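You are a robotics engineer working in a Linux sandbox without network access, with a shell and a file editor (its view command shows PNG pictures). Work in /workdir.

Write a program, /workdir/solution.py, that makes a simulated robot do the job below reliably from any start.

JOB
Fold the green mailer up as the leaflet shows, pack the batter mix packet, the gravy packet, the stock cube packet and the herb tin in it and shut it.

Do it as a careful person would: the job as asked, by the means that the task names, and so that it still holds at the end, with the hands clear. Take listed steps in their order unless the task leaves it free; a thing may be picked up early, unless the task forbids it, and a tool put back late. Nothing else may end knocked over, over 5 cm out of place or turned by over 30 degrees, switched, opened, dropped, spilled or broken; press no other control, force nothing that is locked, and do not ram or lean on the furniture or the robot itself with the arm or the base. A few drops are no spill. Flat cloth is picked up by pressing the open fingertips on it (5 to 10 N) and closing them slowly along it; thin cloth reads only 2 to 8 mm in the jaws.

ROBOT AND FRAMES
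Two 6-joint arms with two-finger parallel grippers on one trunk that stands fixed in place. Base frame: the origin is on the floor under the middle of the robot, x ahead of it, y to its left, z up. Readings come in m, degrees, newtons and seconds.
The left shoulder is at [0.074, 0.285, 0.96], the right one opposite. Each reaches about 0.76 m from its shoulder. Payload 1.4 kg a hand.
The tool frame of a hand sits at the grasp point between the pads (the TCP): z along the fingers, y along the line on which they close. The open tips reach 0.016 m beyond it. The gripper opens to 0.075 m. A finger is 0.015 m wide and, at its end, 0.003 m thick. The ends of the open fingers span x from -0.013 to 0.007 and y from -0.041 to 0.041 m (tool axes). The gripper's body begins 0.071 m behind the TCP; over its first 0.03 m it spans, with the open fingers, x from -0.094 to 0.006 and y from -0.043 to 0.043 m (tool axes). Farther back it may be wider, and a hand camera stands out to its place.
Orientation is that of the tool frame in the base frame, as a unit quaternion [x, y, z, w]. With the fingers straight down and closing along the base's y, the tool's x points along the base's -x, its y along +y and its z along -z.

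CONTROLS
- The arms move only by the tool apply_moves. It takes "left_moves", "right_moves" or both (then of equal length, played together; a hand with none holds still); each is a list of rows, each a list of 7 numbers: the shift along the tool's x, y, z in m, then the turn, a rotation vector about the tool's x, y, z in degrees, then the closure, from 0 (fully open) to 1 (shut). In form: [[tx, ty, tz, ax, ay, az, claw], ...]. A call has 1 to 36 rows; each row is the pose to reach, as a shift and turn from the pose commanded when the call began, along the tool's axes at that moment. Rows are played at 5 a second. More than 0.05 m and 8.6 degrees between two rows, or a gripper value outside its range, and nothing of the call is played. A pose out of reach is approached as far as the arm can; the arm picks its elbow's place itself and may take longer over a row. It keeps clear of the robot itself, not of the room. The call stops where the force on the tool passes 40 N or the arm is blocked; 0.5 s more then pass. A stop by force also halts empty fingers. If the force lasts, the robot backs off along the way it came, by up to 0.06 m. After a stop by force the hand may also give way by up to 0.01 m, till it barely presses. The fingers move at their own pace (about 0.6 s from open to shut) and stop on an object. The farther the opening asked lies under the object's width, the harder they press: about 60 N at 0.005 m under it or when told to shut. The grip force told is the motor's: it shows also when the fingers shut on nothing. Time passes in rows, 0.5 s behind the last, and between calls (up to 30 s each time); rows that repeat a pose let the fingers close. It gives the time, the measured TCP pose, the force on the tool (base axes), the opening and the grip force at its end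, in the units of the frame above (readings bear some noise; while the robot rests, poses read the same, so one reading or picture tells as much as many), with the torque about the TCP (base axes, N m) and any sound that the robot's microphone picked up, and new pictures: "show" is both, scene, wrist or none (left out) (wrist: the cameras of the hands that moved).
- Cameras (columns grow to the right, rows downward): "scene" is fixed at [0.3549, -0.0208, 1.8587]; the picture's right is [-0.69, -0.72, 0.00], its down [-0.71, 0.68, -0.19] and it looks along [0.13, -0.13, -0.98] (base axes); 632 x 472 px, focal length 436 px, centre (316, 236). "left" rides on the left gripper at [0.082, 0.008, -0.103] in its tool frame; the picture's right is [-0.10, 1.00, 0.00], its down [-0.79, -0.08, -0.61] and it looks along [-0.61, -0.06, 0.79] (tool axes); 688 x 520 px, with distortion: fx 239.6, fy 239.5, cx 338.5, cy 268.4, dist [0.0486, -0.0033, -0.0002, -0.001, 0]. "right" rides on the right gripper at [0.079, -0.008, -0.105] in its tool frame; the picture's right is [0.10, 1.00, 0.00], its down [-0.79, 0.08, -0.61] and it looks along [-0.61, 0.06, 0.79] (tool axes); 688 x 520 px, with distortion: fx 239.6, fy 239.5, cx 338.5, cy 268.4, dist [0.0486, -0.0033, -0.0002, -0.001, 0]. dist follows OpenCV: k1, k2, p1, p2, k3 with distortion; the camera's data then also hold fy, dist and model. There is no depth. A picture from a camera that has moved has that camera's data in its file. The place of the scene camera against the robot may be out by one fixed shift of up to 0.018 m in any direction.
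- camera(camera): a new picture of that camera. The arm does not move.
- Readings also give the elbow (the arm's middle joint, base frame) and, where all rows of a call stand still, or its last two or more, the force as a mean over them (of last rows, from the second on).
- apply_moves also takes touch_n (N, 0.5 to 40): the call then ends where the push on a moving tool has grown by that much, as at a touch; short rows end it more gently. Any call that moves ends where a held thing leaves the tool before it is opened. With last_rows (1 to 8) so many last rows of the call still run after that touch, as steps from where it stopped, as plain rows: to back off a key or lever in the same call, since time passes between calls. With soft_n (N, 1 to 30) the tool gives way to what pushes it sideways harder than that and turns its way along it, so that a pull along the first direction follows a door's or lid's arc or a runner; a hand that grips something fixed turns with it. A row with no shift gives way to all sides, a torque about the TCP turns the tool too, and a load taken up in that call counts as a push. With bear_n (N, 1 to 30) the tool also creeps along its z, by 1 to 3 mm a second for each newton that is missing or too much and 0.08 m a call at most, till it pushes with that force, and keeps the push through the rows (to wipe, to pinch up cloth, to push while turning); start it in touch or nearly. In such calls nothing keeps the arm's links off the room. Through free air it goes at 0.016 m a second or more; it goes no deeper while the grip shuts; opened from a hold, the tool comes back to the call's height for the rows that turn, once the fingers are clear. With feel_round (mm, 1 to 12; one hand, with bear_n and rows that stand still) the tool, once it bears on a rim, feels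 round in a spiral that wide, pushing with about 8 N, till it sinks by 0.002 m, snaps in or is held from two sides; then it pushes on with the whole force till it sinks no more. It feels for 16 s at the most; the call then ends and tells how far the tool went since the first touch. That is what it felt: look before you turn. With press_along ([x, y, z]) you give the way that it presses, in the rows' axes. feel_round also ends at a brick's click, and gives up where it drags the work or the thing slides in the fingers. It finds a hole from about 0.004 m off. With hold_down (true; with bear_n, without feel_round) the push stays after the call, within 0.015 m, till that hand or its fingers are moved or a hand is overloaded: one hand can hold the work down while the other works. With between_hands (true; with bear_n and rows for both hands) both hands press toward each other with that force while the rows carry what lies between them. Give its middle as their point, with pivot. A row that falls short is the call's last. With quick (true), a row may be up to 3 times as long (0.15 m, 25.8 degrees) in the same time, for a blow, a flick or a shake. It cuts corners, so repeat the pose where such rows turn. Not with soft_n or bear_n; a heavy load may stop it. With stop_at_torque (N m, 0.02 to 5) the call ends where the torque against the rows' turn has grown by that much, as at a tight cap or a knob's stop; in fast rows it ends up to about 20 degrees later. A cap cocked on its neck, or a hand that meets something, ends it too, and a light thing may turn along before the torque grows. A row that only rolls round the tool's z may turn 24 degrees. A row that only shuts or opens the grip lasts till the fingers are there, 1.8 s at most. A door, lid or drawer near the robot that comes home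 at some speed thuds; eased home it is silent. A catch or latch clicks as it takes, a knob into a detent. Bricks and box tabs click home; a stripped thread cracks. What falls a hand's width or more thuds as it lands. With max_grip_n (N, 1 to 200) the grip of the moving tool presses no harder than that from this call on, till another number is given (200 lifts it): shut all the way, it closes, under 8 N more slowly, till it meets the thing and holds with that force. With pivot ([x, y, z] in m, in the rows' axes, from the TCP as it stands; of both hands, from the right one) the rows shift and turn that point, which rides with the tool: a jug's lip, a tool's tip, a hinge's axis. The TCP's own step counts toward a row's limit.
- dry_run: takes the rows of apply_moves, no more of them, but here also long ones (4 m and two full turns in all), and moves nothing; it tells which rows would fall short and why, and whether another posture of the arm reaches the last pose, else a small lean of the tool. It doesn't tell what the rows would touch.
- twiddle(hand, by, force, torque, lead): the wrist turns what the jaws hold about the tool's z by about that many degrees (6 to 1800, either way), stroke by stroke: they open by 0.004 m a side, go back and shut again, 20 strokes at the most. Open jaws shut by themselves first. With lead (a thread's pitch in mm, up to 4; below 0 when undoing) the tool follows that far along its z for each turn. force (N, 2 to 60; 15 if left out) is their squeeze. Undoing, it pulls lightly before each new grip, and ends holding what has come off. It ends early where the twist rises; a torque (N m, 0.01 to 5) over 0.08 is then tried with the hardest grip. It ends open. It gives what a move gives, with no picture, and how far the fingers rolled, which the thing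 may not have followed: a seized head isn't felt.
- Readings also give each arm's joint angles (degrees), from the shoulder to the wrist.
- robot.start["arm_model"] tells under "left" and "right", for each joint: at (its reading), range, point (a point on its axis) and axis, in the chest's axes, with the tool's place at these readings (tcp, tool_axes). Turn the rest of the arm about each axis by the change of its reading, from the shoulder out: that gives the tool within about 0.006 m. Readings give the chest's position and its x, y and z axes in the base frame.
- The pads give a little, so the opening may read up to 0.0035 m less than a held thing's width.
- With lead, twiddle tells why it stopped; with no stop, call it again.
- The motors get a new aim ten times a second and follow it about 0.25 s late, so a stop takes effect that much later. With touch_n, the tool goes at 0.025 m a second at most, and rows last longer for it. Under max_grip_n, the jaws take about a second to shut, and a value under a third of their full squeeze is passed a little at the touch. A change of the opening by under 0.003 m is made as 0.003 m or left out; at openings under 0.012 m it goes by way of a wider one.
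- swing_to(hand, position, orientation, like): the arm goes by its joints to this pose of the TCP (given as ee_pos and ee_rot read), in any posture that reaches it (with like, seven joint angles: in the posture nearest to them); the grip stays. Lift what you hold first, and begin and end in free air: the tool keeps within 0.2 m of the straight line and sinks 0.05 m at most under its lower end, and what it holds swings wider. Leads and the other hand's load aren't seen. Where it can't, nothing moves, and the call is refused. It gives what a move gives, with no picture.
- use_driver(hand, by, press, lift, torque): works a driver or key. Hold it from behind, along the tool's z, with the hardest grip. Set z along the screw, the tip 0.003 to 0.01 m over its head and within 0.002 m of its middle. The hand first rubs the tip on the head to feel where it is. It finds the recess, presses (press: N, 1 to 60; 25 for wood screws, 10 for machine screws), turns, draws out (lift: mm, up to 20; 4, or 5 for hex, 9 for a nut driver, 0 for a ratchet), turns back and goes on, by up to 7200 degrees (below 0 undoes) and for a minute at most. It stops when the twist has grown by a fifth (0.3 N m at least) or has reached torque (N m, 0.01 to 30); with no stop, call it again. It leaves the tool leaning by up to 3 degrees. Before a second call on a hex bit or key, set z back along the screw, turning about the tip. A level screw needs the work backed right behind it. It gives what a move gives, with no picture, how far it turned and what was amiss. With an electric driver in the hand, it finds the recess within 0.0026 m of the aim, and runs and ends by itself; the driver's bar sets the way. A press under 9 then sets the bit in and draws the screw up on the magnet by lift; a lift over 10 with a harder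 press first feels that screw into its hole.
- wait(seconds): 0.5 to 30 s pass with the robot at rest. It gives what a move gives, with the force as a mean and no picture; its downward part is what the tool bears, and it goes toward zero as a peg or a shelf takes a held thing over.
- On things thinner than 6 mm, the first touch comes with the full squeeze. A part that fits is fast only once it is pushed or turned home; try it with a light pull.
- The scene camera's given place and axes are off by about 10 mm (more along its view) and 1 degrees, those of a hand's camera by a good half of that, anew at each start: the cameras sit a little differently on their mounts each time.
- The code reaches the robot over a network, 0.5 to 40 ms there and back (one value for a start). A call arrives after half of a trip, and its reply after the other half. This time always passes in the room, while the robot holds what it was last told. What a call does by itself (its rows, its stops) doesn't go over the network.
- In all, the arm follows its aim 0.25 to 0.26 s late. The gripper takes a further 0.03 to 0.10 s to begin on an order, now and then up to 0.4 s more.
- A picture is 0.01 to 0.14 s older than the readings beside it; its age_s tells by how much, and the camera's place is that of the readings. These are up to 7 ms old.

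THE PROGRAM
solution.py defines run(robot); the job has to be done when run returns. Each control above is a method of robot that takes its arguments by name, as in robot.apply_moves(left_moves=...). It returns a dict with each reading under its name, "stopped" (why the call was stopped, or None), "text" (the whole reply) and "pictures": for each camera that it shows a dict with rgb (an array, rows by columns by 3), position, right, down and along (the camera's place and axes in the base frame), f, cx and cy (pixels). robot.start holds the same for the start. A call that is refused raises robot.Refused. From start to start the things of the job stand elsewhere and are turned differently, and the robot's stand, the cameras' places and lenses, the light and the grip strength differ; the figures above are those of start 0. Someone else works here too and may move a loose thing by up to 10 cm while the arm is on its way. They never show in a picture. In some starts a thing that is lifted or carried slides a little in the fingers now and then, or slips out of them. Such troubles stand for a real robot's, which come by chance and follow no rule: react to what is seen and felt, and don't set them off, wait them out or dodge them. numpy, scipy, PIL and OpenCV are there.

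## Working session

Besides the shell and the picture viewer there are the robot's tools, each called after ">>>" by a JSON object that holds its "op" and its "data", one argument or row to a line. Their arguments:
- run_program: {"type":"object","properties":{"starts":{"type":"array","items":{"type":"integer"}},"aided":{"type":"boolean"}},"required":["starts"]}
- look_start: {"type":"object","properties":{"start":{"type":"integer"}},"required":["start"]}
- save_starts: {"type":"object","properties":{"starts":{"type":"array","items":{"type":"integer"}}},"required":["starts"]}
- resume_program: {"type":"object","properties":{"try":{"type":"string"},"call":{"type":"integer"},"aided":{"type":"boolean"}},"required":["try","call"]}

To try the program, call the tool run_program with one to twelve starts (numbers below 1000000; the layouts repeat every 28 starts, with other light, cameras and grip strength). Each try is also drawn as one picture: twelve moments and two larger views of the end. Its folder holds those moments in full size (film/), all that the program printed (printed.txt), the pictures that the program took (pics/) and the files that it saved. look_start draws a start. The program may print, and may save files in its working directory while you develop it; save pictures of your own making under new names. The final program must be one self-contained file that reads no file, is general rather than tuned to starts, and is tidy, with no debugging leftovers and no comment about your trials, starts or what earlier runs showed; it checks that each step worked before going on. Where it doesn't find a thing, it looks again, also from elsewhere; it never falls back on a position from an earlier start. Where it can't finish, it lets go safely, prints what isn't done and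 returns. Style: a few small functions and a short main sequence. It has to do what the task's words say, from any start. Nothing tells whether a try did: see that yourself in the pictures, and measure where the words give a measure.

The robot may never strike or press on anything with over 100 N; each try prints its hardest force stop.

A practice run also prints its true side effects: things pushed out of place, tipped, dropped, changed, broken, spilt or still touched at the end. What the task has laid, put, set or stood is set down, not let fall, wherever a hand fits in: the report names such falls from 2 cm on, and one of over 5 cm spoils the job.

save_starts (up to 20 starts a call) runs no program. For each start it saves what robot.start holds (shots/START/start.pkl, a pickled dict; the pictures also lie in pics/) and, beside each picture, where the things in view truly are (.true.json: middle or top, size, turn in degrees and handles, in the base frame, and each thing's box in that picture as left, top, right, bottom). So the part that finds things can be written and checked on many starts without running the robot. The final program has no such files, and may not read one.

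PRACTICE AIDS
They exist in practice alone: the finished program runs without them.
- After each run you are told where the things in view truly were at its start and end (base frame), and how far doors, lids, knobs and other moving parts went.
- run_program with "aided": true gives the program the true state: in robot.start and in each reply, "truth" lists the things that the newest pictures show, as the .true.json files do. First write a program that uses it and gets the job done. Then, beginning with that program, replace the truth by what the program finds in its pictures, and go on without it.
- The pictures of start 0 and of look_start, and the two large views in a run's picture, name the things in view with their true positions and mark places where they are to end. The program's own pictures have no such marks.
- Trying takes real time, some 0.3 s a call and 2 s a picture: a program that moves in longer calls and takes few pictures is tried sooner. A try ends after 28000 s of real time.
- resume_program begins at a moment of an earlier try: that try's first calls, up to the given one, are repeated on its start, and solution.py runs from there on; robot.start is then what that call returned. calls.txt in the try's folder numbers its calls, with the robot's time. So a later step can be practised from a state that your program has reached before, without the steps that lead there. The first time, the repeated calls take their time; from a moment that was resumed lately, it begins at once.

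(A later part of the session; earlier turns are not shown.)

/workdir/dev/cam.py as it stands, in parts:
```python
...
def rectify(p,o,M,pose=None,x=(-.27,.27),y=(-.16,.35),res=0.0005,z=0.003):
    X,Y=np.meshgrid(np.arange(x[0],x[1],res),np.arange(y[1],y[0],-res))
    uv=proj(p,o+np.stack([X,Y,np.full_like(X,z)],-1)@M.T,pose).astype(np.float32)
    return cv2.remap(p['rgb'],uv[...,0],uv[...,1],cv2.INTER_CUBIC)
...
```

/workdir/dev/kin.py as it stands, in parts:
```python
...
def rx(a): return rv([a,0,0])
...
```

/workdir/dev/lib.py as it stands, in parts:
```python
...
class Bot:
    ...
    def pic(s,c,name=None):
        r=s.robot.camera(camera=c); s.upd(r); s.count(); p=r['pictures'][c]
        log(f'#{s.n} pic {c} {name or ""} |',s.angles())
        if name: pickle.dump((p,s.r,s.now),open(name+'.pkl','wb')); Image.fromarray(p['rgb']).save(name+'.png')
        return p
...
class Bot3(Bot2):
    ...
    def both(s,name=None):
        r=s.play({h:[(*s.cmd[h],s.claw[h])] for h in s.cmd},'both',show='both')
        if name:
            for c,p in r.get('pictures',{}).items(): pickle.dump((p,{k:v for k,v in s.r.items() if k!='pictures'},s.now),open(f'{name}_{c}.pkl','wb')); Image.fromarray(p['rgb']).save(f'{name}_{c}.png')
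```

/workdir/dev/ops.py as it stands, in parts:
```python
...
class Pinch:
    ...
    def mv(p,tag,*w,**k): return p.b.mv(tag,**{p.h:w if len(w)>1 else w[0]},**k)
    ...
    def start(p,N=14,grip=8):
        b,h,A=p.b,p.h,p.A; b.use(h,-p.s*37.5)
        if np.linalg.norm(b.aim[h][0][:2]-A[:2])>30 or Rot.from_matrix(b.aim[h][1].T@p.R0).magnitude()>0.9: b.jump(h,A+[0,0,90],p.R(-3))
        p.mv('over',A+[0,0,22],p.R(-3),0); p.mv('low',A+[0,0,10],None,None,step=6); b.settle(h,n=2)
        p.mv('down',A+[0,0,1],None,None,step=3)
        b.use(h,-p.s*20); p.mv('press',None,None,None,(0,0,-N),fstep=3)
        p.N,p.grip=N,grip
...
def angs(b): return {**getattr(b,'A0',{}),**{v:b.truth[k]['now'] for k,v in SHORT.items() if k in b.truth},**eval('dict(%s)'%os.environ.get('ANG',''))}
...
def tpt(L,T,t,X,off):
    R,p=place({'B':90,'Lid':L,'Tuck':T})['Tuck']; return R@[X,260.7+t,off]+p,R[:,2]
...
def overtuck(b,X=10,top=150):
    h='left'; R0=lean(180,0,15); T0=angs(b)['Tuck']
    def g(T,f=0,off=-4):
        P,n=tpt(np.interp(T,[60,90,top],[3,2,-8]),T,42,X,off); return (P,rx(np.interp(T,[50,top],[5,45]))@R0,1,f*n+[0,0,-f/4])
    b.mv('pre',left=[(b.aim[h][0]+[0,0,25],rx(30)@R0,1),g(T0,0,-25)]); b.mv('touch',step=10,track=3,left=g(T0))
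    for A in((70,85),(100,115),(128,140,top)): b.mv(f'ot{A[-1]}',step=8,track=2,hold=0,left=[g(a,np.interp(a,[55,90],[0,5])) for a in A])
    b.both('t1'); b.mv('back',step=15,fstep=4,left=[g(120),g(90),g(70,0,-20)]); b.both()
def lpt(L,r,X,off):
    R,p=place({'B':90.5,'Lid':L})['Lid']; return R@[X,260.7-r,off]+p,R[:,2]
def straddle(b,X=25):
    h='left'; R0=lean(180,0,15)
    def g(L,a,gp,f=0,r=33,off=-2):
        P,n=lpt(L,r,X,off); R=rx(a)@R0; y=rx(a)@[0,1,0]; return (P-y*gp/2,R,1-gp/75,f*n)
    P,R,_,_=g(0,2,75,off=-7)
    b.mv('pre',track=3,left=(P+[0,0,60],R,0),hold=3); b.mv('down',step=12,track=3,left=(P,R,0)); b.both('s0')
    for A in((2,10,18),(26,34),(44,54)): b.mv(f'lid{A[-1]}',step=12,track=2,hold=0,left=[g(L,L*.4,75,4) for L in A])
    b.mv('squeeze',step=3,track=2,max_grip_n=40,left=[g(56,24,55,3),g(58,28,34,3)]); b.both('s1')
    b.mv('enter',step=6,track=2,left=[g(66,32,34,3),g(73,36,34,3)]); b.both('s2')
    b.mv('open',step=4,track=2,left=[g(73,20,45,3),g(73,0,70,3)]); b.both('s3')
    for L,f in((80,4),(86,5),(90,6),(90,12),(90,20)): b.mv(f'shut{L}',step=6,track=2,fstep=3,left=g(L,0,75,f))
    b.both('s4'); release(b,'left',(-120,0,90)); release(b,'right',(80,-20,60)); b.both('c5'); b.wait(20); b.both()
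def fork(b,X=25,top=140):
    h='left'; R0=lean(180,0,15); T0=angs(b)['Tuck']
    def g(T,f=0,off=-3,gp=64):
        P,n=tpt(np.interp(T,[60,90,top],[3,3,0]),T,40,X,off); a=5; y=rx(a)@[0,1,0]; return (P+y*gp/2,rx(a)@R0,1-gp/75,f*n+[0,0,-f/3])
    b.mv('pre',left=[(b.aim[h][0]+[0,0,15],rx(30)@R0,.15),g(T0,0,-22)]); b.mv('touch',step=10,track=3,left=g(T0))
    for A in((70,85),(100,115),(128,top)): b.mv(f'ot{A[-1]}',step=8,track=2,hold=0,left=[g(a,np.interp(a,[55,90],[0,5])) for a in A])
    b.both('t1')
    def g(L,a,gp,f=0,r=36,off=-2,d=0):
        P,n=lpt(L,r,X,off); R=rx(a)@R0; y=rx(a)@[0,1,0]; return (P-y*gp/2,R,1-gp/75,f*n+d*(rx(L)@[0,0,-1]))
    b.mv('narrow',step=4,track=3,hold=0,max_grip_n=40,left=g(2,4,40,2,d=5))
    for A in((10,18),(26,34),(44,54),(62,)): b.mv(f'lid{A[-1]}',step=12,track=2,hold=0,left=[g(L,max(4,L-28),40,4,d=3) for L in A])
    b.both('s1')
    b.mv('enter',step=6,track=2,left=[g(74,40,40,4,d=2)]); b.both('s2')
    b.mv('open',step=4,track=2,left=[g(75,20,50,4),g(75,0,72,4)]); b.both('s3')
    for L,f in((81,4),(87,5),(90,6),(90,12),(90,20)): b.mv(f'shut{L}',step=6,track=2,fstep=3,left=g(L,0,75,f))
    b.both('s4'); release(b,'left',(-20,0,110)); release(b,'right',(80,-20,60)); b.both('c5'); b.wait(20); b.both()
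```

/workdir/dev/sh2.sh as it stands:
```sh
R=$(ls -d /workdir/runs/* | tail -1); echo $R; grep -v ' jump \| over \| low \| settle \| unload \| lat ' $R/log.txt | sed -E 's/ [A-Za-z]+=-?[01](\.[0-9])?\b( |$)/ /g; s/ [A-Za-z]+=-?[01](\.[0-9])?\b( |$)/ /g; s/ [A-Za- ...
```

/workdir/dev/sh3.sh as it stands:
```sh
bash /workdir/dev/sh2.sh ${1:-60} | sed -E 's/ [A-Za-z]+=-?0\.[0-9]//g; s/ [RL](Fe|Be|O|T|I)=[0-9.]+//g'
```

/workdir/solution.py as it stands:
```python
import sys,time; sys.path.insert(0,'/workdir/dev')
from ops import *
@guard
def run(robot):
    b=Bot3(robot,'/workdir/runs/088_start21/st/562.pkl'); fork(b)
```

```bash
cd /workdir; bash dev/sh3.sh
```

```text
/workdir/runs/089_start21
#563 pre | l(25 73.8 240.9) e(0 -2 0) F(-1 -3 -1) g64 | M(0 0 1 y0 t0) F=89.7 B=88.3 Lid=-3.4 Tuck=49.5 LW=83.7 RW=87.9  
#564 touch | l(26 63.1 226.5) e(1 0 0) F(0 2 1) g64 | M(0 0 1 y0 t0) F=89.7 B=89.2 Tuck=45.8 LW=83.7 RW=87.9  
#567 ot85 | l(21 49.1 192.3) e(-4 -3 -10) F(0 3 1) g64 | M(0 0 2 y0 t0) F=89.7 B=89.3 Tuck=45.7 LW=83.7 RW=87.9  
#569 ot115 | l(24 68.2 184.1) e(-1 10 1) F(0 1 0) g64 | M(0 0 2 y0 t0) F=89.7 B=89.4 Tuck=45.7 LW=83.7 RW=87.9  
#571 ot140 | l(24 79.6 177.2) e(-1 9 7) F(0 -4 2) g64 | M(0 0 1 y0 t0) F=89.7 B=88.6 Lid=-4.1 Tuck=53.9 LW=83.7 RW=87.9  
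#572 both | l(25 80.0 177.2) e(0 10 7) F(-1 -3 2) g64 | r(107 24.2 63.7) e(2 -1 -4) F(0 0 19) g0 | M(0 0 1 y0 t0) F=89.7 B=88.5 Lid=-4.1 Tuck=54.1 LW=83.7 RW=87.9  
#575 narrow | l(24 41.0 164.7) e(-1 -3 6) F(0 3 6) g46 | M(0 0 1 y0 t0) F=89.7 B=90.7 Tuck=58.5 LW=83.7 RW=87.9  
#577 lid18 | l(23 30.0 162.1) e(-2 12 8) F(-5 5 8) g46 | M(0 0 1 y0 t0) F=89.7 B=91.2 Lid=4.5 Tuck=56.9 LW=83.7 RW=87.9  
#579 lid34 | l(22 17.1 157.6) e(-3 22 15) F(-7 4 13) g46 | M(0 0 1 y0 t0) F=89.8 B=91.2 Lid=11.2 Tuck=55.1 LW=83.7 RW=87.9  
#581 lid54 | l(21 -14.0 133.2) e(-4 13 20) F(-12 -5 22) g47 | M(1 -2 1 y1 t0) F=89.8 B=91.1 Lid=30.8 Tuck=54 LW=85.9 RW=87.9  
#582 lid62 | l(21 -18.8 121.3) e(-4 14 21) F(-14 -8 23) g47 | M(2 -3 2 y2 t0) F=89.8 B=85.6 Lid=45.4 Tuck=53.3 LW=87.4 RW=88.5  
#583 both | l(21 -18.3 120.9) e(-4 15 21) F(-14 -9 22) g47 | r(109 24.8 63.6) e(4 0 -4) F(3 0 21) g0 | M(2 -3 2 y2 t0) F=89.8 B=84.9 Lid=46.6 Tuck=53.3 LW=87.4 RW=88.5  
#586 enter | l(23 -19.5 106.5) e(-2 20 26) F(-13 -17 27) g47 | M(6 3 4 y2 t2) F=89.8 B=84.1 Lid=59.8 Tuck=51.9 LW=88.2 RW=88.9  
#587 both | l(23 -19.5 106.6) e(-2 20 26) F(-10 -16 24) g47 | r(112 31.9 65.0) e(7 7 -3) F(4 2 22) g0 | M(6 3 4 y1 t2) F=89.8 B=84.1 Lid=59.8 Tuck=51.8 LW=88.2 RW=88.9  
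#592 open | l(22 -72.8 87.5) e(-3 -13 -4) F(0 -3 2) g72 | M(6 12 1 y0 t0) F=89.9 B=91 Lid=80.7 Tuck=-6.5 LW=88.9 RW=89.1  
#593 both | l(22 -72.8 87.5) e(-3 -13 -4) F(0 -2 1) g72 | r(113 33.6 63.8) e(8 9 -4) F(3 1 20) g0 | M(6 12 1 y0 t0) F=89.9 B=91 Lid=80.7 Tuck=-6.5 RW=89.1  
#595 shut81 | l(22 -72.9 79.7) e(-3 -9 -2) F(-2 -4 3) g72 | M(6 12 1 y0 t0) F=89.9 B=90.8 Lid=84.7 Tuck=-10.2 RW=89.1  
#597 shut87 | l(23 -72.1 71.4) e(-2 -7 -1) F(-5 -5 7) g72 | M(6 12 1 y0 t0) F=90 B=90 Lid=89.5 Tuck=-14.7 RW=89.2  
#598 shut90 | l(23 -71.1 70.5) e(-2 -6 3) F(-8 -7 16) g72 | M(6 12 1 y0 t0) F=91.2 B=88.9 Lid=90.7 Tuck=-13.8 RW=89.2  
#600 shut90 | l(22 -71.0 69.9) e(-3 -6 3) F(-8 -9 24) g72 | M(6 12 1 y0 t0) F=91.2 B=88.8 Lid=90.9 Tuck=-13.7 RW=89.2  
#602 shut90 | l(21 -72.2 66.3) e(-4 -7 -1) F(-9 -10 35) g72 | M(6 12 1 y0 t0) F=91.2 B=88.5 Lid=91.1 Tuck=-13.5 RW=89.2  
#603 both | l(21 -72.1 66.4) e(-4 -7 -1) F(-9 -10 34) g72 | r(113 34.2 63.6) e(8 9 -4) F(3 2 19) g0 | M(6 12 1 y0 t0) F=91.2 B=88.4 Lid=91.3 Tuck=-13.4 RW=89.2  
#604 release | l(4 -65.3 176.1) e(-1 0 -1) F(0 -1 -2) g75 | M(6 12 1 y0 t0) F=91 B=89.5 Lid=58.7 Tuck=-3.9 RW=89  
#605 release | r(187 8.1 127.4) e(2 3 -1) F(-1 2 -1) g0 | M(3 11 1 y0 t0) F=91 B=89.5 Lid=58.6 Tuck=-3.9 RW=88.3  
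#606 both | l(4 -66.6 175.9) e(-1 -1 -1) F(0 0 0) g75 | r(187 7.6 127.2) e(2 3 -1) F(-1 3 0) g0 | M(3 11 1 y0 t0) F=91 Lid=58.6 Tuck=-3.9 LW=88.3 RW=88.3  
#607 wait | l(4 -66.6 176.0) e(-1 -1 -1) F(0 0 -1) g75 | r(187 7.6 127.1) e(2 3 -1) F(0 2 -1) g0 | M(3 11 1 y0 t0) F=91 Lid=58.6 Tuck=-3.9 LW=88.3 RW=88.3  
#608 both | l(4 -66.6 176.0) e(-1 -1 -1) F(0 0 -1) g75 | r(187 7.6 127.1) e(2 3 -1) F(-1 1 0) g0 | M(3 11 1 y0 t0) F=91 Lid=58.6 Tuck=-3.9 LW=88.3 RW=88.3  
```

```bash
cd /workdir; python3 - <<'E'
s=open('dev/ops.py').read()
s=s.replace("P,n=tpt(np.interp(T,[60,90,top],[3,3,0]),T,40,X,off); a=5;","P,n=tpt(np.interp(T,[50,85,top],[-1,3,0]),T,np.interp(T,[50,90],[33,38]),X,off); a=5;")
s=s.replace("""    b.both('t1')
    def g(L,a,gp""","""    b.both('t1')
    if angs(b)['Tuck']<110 and not os.environ.get('ANG'): return
    def g(L,a,gp""")
s=s.replace("""    b.both('s1')
    b.mv('enter',step=6,track=2,left=[g(74""","""    b.both('s1')
    if angs(b)['Tuck']<103 and not os.environ.get('ANG'): return
    b.mv('enter',step=6,track=2,left=[g(74""")
s=s.replace("left=[(b.aim[h][0]+[0,0,15],rx(30)@R0,.15),g(T0,0,-22)]","left=[(b.aim[h][0]+[0,0,20],rx(30)@R0,1),(g(T0,0,-22)[0]+[0,0,25],rx(15)@R0,.15),g(T0,0,-22)]")
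open('dev/ops.py','w').write(s)
E
ANG=Tuck=50 python3 dev/mock.py 21 /workdir/runs/088_start21/st/r562.pkl; grep -A1 'IK!\|EXC\|GAP\|PLAT' /tmp/mock/log.txt | cut -c1-200
```

```text
mock done 46 calls 44 s
```

>>> {"op": "resume_program", "data": {
  "try": "088_start21",
  "call": 562,
  "aided": true
}}

```text
start 21: the program ran to its end; ended at 880 s after 46 calls; force stops 0; side effects: none; picture: runs/090_start21/film.png
truly, at the start (base frame, m): green mailer middle [0.414, 0.092, 0.741], turned -101.0 degrees; batter mix packet middle [0.533, -0.244, 0.755], turned -33.0 degrees; green mailer inside top [0.418, 0.091, 0.743], turned -101.0 degrees; gravy packet middle [0.489, -0.304, 0.754], turned -38.0 degrees; stock cube packet middle [0.445, -0.363, 0.753], turned -34.0 degrees; herb tin middle [0.401, -0.423, 0.754], turned -39.0 degrees; green mailer right front ear middle [0.291, -0.021, 0.741], turned to -0.0 degrees (shut 90.0, open 0.0); green mailer front wall middle [0.317, 0.112, 0.741], turned to 0.0 degrees (shut 90.0, open 0.0); green mailer right outer wall middle [0.386, -0.046, 0.741], turned to 0.0 degrees (shut 90.0, open 0.0); green mailer right wall top middle [0.378, -0.081, 0.741], turned to 0.0 degrees (shut 90.0, open 0.0); green mailer right inner wall middle [0.371, -0.116, 0.741], turned to 0.0 degrees (shut 90.0, open 0.0); green mailer right back ear middle [0.483, -0.06, 0.741], turned to 0.0 degrees (shut 90.0, open 0.0); small steel tray middle [0.469, -0.331, 0.746], turned -36.0 degrees; green mailer left front ear middle [0.345, 0.243, 0.741], turned to -0.0 degrees (shut 90.0, open 0.0); green mailer back wall middle [0.511, 0.072, 0.741], turned to -0.0 degrees (shut 90.0, open 0.0); green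 mailer left outer wall middle [0.442, 0.23, 0.741], turned to 0.0 degrees (shut 90.0, open 0.0)
truly, at the end (base frame, m): batter mix packet middle [0.533, -0.244, 0.755], turned -33.0 degrees; gravy packet middle [0.489, -0.304, 0.754], turned -38.0 degrees; stock cube packet middle [0.445, -0.363, 0.753], turned -34.0 degrees; herb tin middle [0.401, -0.423, 0.754], turned -39.0 degrees; green mailer right wall top middle [0.389, 0.049, 0.807], turned to 81.6 degrees (shut 90.0, open 0.0); green mailer right outer wall middle [0.389, 0.045, 0.774], turned to 89.6 degrees (shut 90.0, open 0.0); green mailer right lid wing middle [0.388, 0.057, 0.78], turned to 89.1 degrees (shut 90.0, open 0.0); green mailer right inner wall middle [0.389, 0.053, 0.775], turned to 97.7 degrees (shut 90.0, open 0.0); green mailer right front ear middle [0.352, 0.048, 0.773], turned to 89.7 degrees (shut 90.0, open 0.0); green mailer lid middle [0.385, 0.154, 0.804], turned to 90.9 degrees (shut 90.0, open 0.0); green mailer front wall middle [0.318, 0.152, 0.774], turned to 89.2 degrees (shut 90.0, open 0.0); green mailer tuck flap middle [0.321, 0.152, 0.773], turned to 88.7 degrees (shut 90.0, open 0.0); green mailer left wall top middle [0.381, 0.259, 0.807], turned to 82.4 degrees (shut 90.0, open 0.0); green mailer left lid wing middle [0.381, 0.251, 0.78], turned to 89.1 degrees (shut 90.0, open 0.0); green mailer left inner wall middle [0.382, 0.255, 0.775], turned to 96.9 degrees (shut 90.0, open 0.0); green mailer back wall middle [0.451, 0.156, 0.774], turned to 91.1 degrees (shut 90.0, open 0.0)
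truly, parts that move: green mailer right front ear turns from 90 (shut) to 0 (open) degrees: -0 at the start, -0 to 90 on the way, 89.7 at the end; green mailer front wall turns from 90 (shut) to 0 (open) degrees: 0 at the start, 0 to 89.8 on the way, 89.2 at the end; green mailer right outer wall turns from 90 (shut) to 0 (open) degrees: 0 at the start, 0 to 90.4 on the way, 89.6 at the end; green mailer right wall top turns from 90 (shut) to 0 (open) degrees: 0 at the start, 0 to 81.6 on the way, 81.6 at the end; green mailer right inner wall turns from 90 (shut) to 0 (open) degrees: 0 at the start, 0 to 97.7 on the way, 97.7 at the end; green mailer right back ear turns from 90 (shut) to 0 (open) degrees: 0 at the start, 0 to 0 on the way, 0 at the end; green mailer left front ear turns from 90 (shut) to 0 (open) degrees: -0 at the start, -0 to 89.6 on the way, 89.6 at the end; green mailer back wall turns from 90 (shut) to 0 (open) degrees: -0 at the start, -0 to 91.2 on the way, 91.1 at the end
```

```bash
cd /workdir; bash dev/sh3.sh
```

```text
/workdir/runs/090_start21
#563 pre | l(24 93.0 230.9) e(-1 0 -6) F(-1 -3 -2) g64 | M(0 0 1 y0 t0) F=89.7 B=89.4 Tuck=45.8 LW=83.7 RW=87.9  
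#564 touch | l(24 80.1 221.9) e(-1 1 -2) F(0 2 1) g64 | M(0 0 1 y0 t0) F=89.7 B=89.8 Tuck=45.8 LW=83.7 RW=87.9  
#567 ot85 | l(24 49.7 199.9) e(-1 -5 -3) F(0 1 5) g64 | M(0 0 1 y0 t0) F=89.7 B=91.2 Lid=9.7 Tuck=72 LW=83.7 RW=87.9  
#569 ot115 | l(23 66.1 187.5) e(-2 6 3) F(-2 -2 8) g64 | M(0 0 1 y0 t0) F=89.7 B=90.4 Lid=4.6 Tuck=114 LW=83.7 RW=87.9  
#571 ot140 | l(26 83.5 175.6) e(1 12 4) F(-1 -3 4) g64 | M(0 0 1 y0 t0) F=89.7 B=88.6 Lid=-2.1 Tuck=137.9 LW=83.7 RW=87.9  
#572 both | l(26 83.6 175.6) e(1 12 4) F(-1 -4 4) g64 | r(107 24.2 63.7) e(2 -1 -4) F(0 0 20) g0 | M(0 0 1 y0 t0) F=89.7 B=88.5 Lid=-2.1 Tuck=137.9 LW=83.7 RW=87.9  
#575 narrow | l(25 32.3 155.3) e(0 -12 -3) F(0 3 2) g40 | M(0 0 1 y0 t0) F=89.7 B=91.2 Lid=7.2 Tuck=133.8 LW=83.7 RW=87.9  
#577 lid18 | l(24 19.9 154.2) e(-1 2 0) F(0 5 -1) g40 | M(0 0 1 y0 t0) F=89.8 B=91.2 Lid=14.2 Tuck=129.5 LW=83.7 RW=87.9  
#579 lid34 | l(23 0.3 145.7) e(-2 6 3) F(1 4 1) g40 | M(0 0 1 y0 t0) F=89.8 B=91.2 Lid=27.1 Tuck=123.9 LW=84 RW=87.9  
#581 lid54 | l(22 -33.3 110.9) e(-3 -6 -2) F(0 2 2) g40 | M(0 0 1 y0 t0) F=89.8 B=91.2 Lid=55.9 Tuck=114.1 LW=88.3 RW=88.8  
#582 lid62 | l(21 -39.4 95.9) e(-4 -7 -4) F(-2 -1 4) g40 | M(0 0 1 y0 t0) F=89.8 B=91.2 Lid=65.9 Tuck=112.3 LW=88.5 RW=88.9  
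#583 both | l(21 -39.3 95.6) e(-4 -6 -4) F(-3 -3 3) g40 | r(107 24.1 63.7) e(2 -1 -4) F(1 1 20) g0 | M(0 0 1 y0 t0) F=89.8 B=91.2 Lid=66.1 Tuck=112.3 RW=88.9  
#586 enter | l(25 -40.9 79.0) e(0 -2 -1) F(-2 -3 5) g40 | M(0 0 1 y0 t0) F=89.8 B=90.8 Lid=77.2 Tuck=113.7 RW=89.1  
#587 both | l(25 -40.8 78.9) e(0 -2 -1) F(-2 -2 4) g40 | r(107 24.2 63.7) e(2 -1 -4) F(1 1 20) g0 | M(0 0 1 y0 t0) F=89.8 B=90.7 Lid=77.3 Tuck=113.7 RW=89.1  
#592 open | l(27 -55.1 94.2) e(2 5 3) F(0 0 2) g72 | M(0 0 1 y0 t0) F=89.7 B=91.2 Lid=71.3 Tuck=102.4 RW=89  
#593 both | l(26 -55.6 94.2) e(1 5 3) F(0 0 2) g72 | r(107 24.1 63.7) e(2 -1 -4) F(1 1 20) g0 | M(0 0 1 y0 t0) F=89.7 B=91.2 Lid=71.3 Tuck=102.4 RW=89  
#595 shut81 | l(28 -59.6 83.8) e(3 4 2) F(1 2 2) g75 | M(0 0 1 y0 t0) F=89.7 B=91.2 Lid=78.1 Tuck=99.3 RW=89.1  
#597 shut87 | l(26 -63.2 72.6) e(1 2 0) F(0 1 4) g75 | M(0 0 1 y0 t0) F=89.3 B=91.2 Lid=86.4 Tuck=93.1 RW=89.1  
#598 shut90 | l(25 -64.9 66.0) e(0 0 -1) F(1 1 3) g75 | M(0 0 1 y0 t0) F=89.2 B=91.2 Lid=90.9 Tuck=88.8 RW=89.2  
#600 shut90 | l(23 -65.5 64.6) e(-2 0 -3) F(-1 0 11) g75 | M(0 0 1 y0 t0) F=89.2 B=91.2 Lid=90.9 Tuck=88.7 RW=89.2  
#602 shut90 | l(22 -65.6 64.0) e(-3 0 -3) F(-1 -2 14) g75 | M(0 0 1 y0 t0) F=89.2 B=91.2 Lid=90.9 Tuck=88.7 RW=89.2  
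#603 both | l(22 -65.6 64.0) e(-3 0 -3) F(0 -2 14) g75 | r(107 24.2 63.6) e(2 -1 -4) F(2 0 20) g0 F=89.2 B=91.2 Lid=90.9 Tuck=88.7 RW=89.2  
#604 release | l(4 -66.1 176.0) e(-1 -1 -1) F(0 0 0) g75 F=89.2 B=91.1 Lid=90.9 Tuck=88.7 RW=89.2  
#605 release | r(187 8.3 126.9) e(2 3 -1) F(-1 2 0) g0 F=89.2 B=91.1 Lid=90.9 Tuck=88.7 RW=89.1  
#606 both | l(4 -67.6 175.9) e(-1 -2 -1) F(1 1 -2) g75 | r(187 8.0 126.8) e(2 3 -1) F(0 2 0) g0 F=89.2 B=91.1 Lid=90.9 Tuck=88.7 LW=89.1 RW=89.1  
#607 wait | l(4 -67.6 175.9) e(-1 -2 -1) F(0 -1 -1) g75 | r(187 8.0 126.8) e(2 3 -1) F(-1 2 0) g0 F=89.2 B=91.1 Lid=90.9 Tuck=88.7 LW=89.1 RW=89.1  
#608 both | l(4 -67.6 175.9) e(-1 -2 -1) F(0 -1 -2) g75 | r(187 8.0 126.8) e(2 3 -1) F(-1 2 0) g0 F=89.2 B=91.1 Lid=90.9 Tuck=88.7 LW=89.1 RW=89.1  
```

View /workdir/runs/090_start21/film.png

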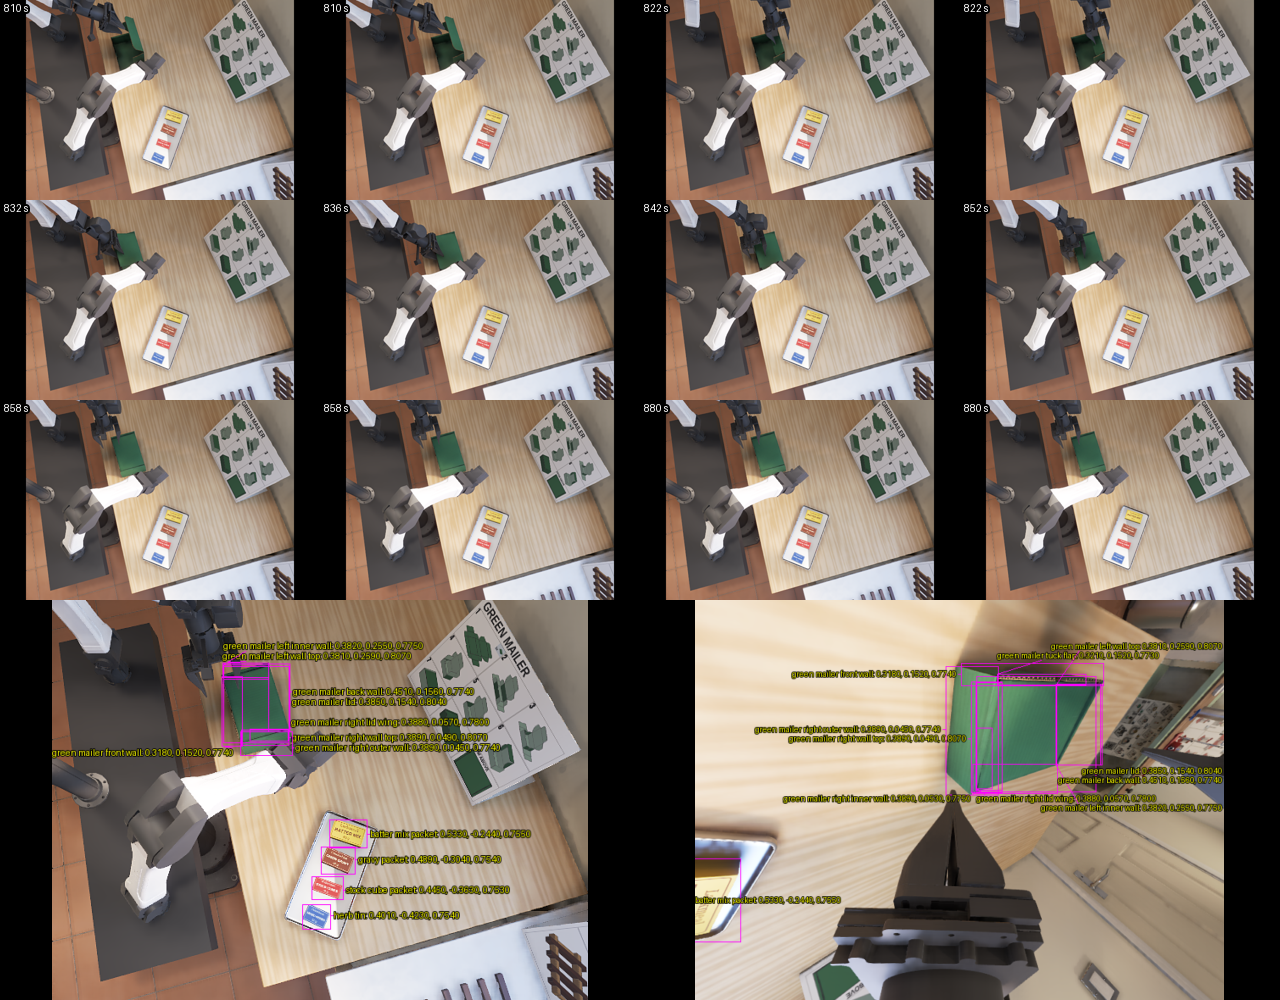

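```bash
cd /workdir; python3 - <<'E'
import pickle
for n in range(592,604):
    r=pickle.load(open(f'runs/090_start21/st/r{n}.pkl','rb')); print(n,[l for l in r['text'].split('\n') if not l.startswith(('left_','right_','chest','clock'))])
E
```

```text
592 ["left joints allow a turn about the tool's z of: [240.0, 0.0]"]
593 ["left joints allow a turn about the tool's z of: [240.0, 0.0]", "right joints allow a turn about the tool's z of: [80.0, -160.0]"]
594 ["left joints allow a turn about the tool's z of: [240.0, 0.0]"]
595 ["left joints allow a turn about the tool's z of: [240.0, 0.0]"]
596 ["left joints allow a turn about the tool's z of: [240.0, 0.0]"]
597 ["left joints allow a turn about the tool's z of: [240.0, 0.0]"]
598 ["left joints allow a turn about the tool's z of: [240.0, 0.0]"]
599 ["left joints allow a turn about the tool's z of: [240.0, 0.0]"]
600 ["left joints allow a turn about the tool's z of: [240.0, 0.0]"]
601 ["left joints allow a turn about the tool's z of: [240.0, 0.0]"]
602 ["left joints allow a turn about the tool's z of: [240.0, 0.0]"]
603 ["left joints allow a turn about the tool's z of: [240.0, 0.0]", "right joints allow a turn about the tool's z of: [80.0, -160.0]"]
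```

```bash
cd /workdir; cat > /tmp/lay.py <<'E'
import sys; sys.path.insert(0,'/workdir/dev')
from cam import *; from kin import *; import pickle
from PIL import Image
L=pickle.load(open('/workdir/dev/layouts.pkl','rb')); T=[]
for s in range(28):
    p=pickle.load(open(f'/workdir/shots/{s}/start.pkl','rb'))['pictures']['scene']
    im=rectify(p,np.array([0,0,.74]),rz(-90),x=(-.65,.55),y=(.1,1.0),res=.004).copy()
    px=lambda x,y:(int((-y+.65)/.004),int((1-x)/.004))
    cv2.rectangle(im,px(.38-.131,.19+.245),px(.38+.319,.19-.245),(255,0,255),1)
    cv2.putText(im,f"{s} {L[s]['m'][0]:.2f} {L[s]['m'][1]:.2f} {L[s]['m'][2]:.0f}",(3,14),0,.5,(0,0,255),2); T.append(im)
h,w=T[0].shape[:2]; W=np.zeros((h*6,w*5,3),np.uint8)
for i,t in enumerate(T): W[h*(i//5):h*(i//5+1),w*(i%5):w*(i%5+1)]=t
Image.fromarray(W).save('/workdir/view/lay.png')
E
python3 /tmp/lay.py; cd dev; python3 errfit.py | cut -c1-260
```

```text
mount [ 0.0785  0.0083 -0.1049] [0.0002 0.0002 0.0001]
left [] rms [2.49 2.57 2.78 1.31 1.47 1.  ] 
   off [ 0.72 -1.96  3.53 -4.48  0.79 -0.44] cam [ 0.8 -0.3 -1.8 -0.7 -0.5  0.1] g [0. 0. 0. 0. 0. 0.] d [0. 0. 0. 0. 0. 0.] s [0. 0. 0. 0. 0. 0.]
left ['g'] rms [1.79 2.34 1.6  1.35 1.53 0.84] 
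   off [ 0.72 -5.33  3.98 -4.49  0.81 -0.48] cam [ 0.1  0.6  1.9 -0.6 -0.4  0. ] g [0.   0.25 0.05 0.07 0.94 0.24] d [0. 0. 0. 0. 0. 0.] s [0. 0. 0. 0. 0. 0.]
left ['d'] rms [2.11 2.29 2.5  1.23 1.32 0.69] 
   off [ 0.75 -2.65  4.13 -4.6   0.87 -0.44] cam [ 0.2  0.3  0.2 -0.6 -0.4  0. ] g [ 0. -0. -0. -0.  0. -0.] d [-0.06  0.14 -0.22 -0.12 -0.09 -0.15] s [0. 0. 0. 0. 0. 0.]
left ['s'] rms [2.48 2.57 2.75 1.41 1.44 0.85] 
   off [ 0.73 -1.71  3.11 -4.08  0.84 -0.4 ] cam [ 0.9 -0.3 -1.9 -0.7 -0.6  0.1] g [ 0. -0. -0.  0. -0. -0.] d [-0.  0.  0. -0.  0.  0.] s [-0.   -0.19  0.35 -0.35 -0.08  1.12]
left ['g', 's'] rms [1.75 2.34 1.58 1.43 1.49 0.71] 
   off [ 0.72 -4.79  3.56 -4.55  0.81 -0.44] cam [ 0.2  0.6  2.  -0.6 -0.4  0. ] g [0.   0.25 0.05 0.07 0.69 0.06] d [ 0. -0. -0.  0. -0. -0.] s [-0.   -0.53  0.4   0.12  0.05  1.12]
left ['g', 'd', 's'] rms [1.71 2.18 1.59 1.43 1.44 0.62] 
   off [ 0.78 -4.62  4.04 -4.43  0.85 -0.4 ] cam [ 0.1  0.7  1.1 -0.5 -0.4 -0. ] g [ 0.    0.24 -0.03 -0.23  0.84  0.03] d [-0.06 -0.15 -0.21 -0.1  -0.07 -0.12] s [-0.   -0.51  0.45 -0.06  0.01  0.62]
[[ 0.  11.1  5.1  0.6 -0.   0. ]
 [ 0.  10.   4.7  0.1  0.2 -0. ]
 [ 0.  11.6  5.3  0.5 -0.   0. ]
 [ 0.   7.   5.2  1.   0.1 -0. ]
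 [ 0.   5.7  5.   0.7  0.2  0. ]
 [ 0.   9.7  5.   0.7  0.2 -0. ]]
mount [ 0.0801 -0.0086 -0.105 ] [0.0002 0.0002 0.0002]
right [] rms [1.52 2.11 1.52 0.63 0.68 0.62] 
   off [-0.48  1.59 -2.29  3.07  0.51 -1.43] cam [ 2.9  1.7  1.2 -0.3  0.3 -0.4] g [0. 0. 0. 0. 0. 0.] d [0. 0. 0. 0. 0. 0.] s [0. 0. 0. 0. 0. 0.]
right ['g'] rms [1.4  2.12 1.47 0.63 0.55 0.63] 
   off [-0.48  2.11 -2.56  2.8   0.49 -1.44] cam [ 3.   1.7  1.5 -0.3  0.2 -0.4] g [-0.   -0.04  0.02  0.66 -0.18  0.02] d [0. 0. 0. 0. 0. 0.] s [0. 0. 0. 0. 0. 0.]
right ['d'] rms [1.1  1.54 1.39 0.64 0.57 0.65] 
   off [-0.48  2.05 -2.69  3.12  0.41 -1.49] cam [ 3.   1.3 -0.8 -0.2  0.2 -0.4] g [ 0.  0. -0.  0. -0. -0.] d [-0.21  0.1   0.22  0.04 -0.05 -0.09] s [0. 0. 0. 0. 0. 0.]
right ['s'] rms [1.5  2.09 1.52 0.69 0.66 0.63] 
   off [-0.48  1.49 -2.07  2.71  0.5  -1.43] cam [ 2.8  1.6  0.7 -0.3  0.3 -0.4] g [-0. -0. -0. -0. -0.  0.] d [-0. -0.  0.  0.  0. -0.] s [ 0.    0.17 -0.23  0.3  -0.09  0.16]
right ['g', 's'] rms [1.4  2.1  1.46 0.66 0.55 0.63] 
   off [-0.48  1.93 -2.35  2.53  0.48 -1.44] cam [ 3.   1.7  1.4 -0.3  0.2 -0.4] g [ 0.   -0.04  0.03  0.64  0.24  0.01] d [-0.  0. -0.  0.  0.  0.] s [-0.    0.21 -0.26  0.28 -0.09  0.14]
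right ['g', 'd', 's'] rms [1.01 1.51 1.16 0.66 0.56 0.64] 
   off [-0.46  3.15 -2.86  2.69  0.45 -1.49] cam [ 3.1  1.3 -0.7 -0.2  0.1 -0.4] g [ 0.   -0.13  0.07  0.36  0.2  -0.01] d [-0.22  0.2   0.21  0.05 -0.02 -0.11] s [ 0.    0.35 -0.32  0.3   0.04 -0.29]
[[ 0.  11.6  5.5  0.7  0.1 -0. ]
 [ 0.  11.5  5.3  0.9 -0.1  0. ]
 [ 0.  10.2  4.7  0.9  0.1 -0. ]
 [ 0.  10.1  4.9  0.7 -0.2 -0. ]
 [ 0.  12.1  5.6  0.7 -0.1 -0. ]
 [ 0.   9.1  5.   0.7 -0.   0. ]]
```

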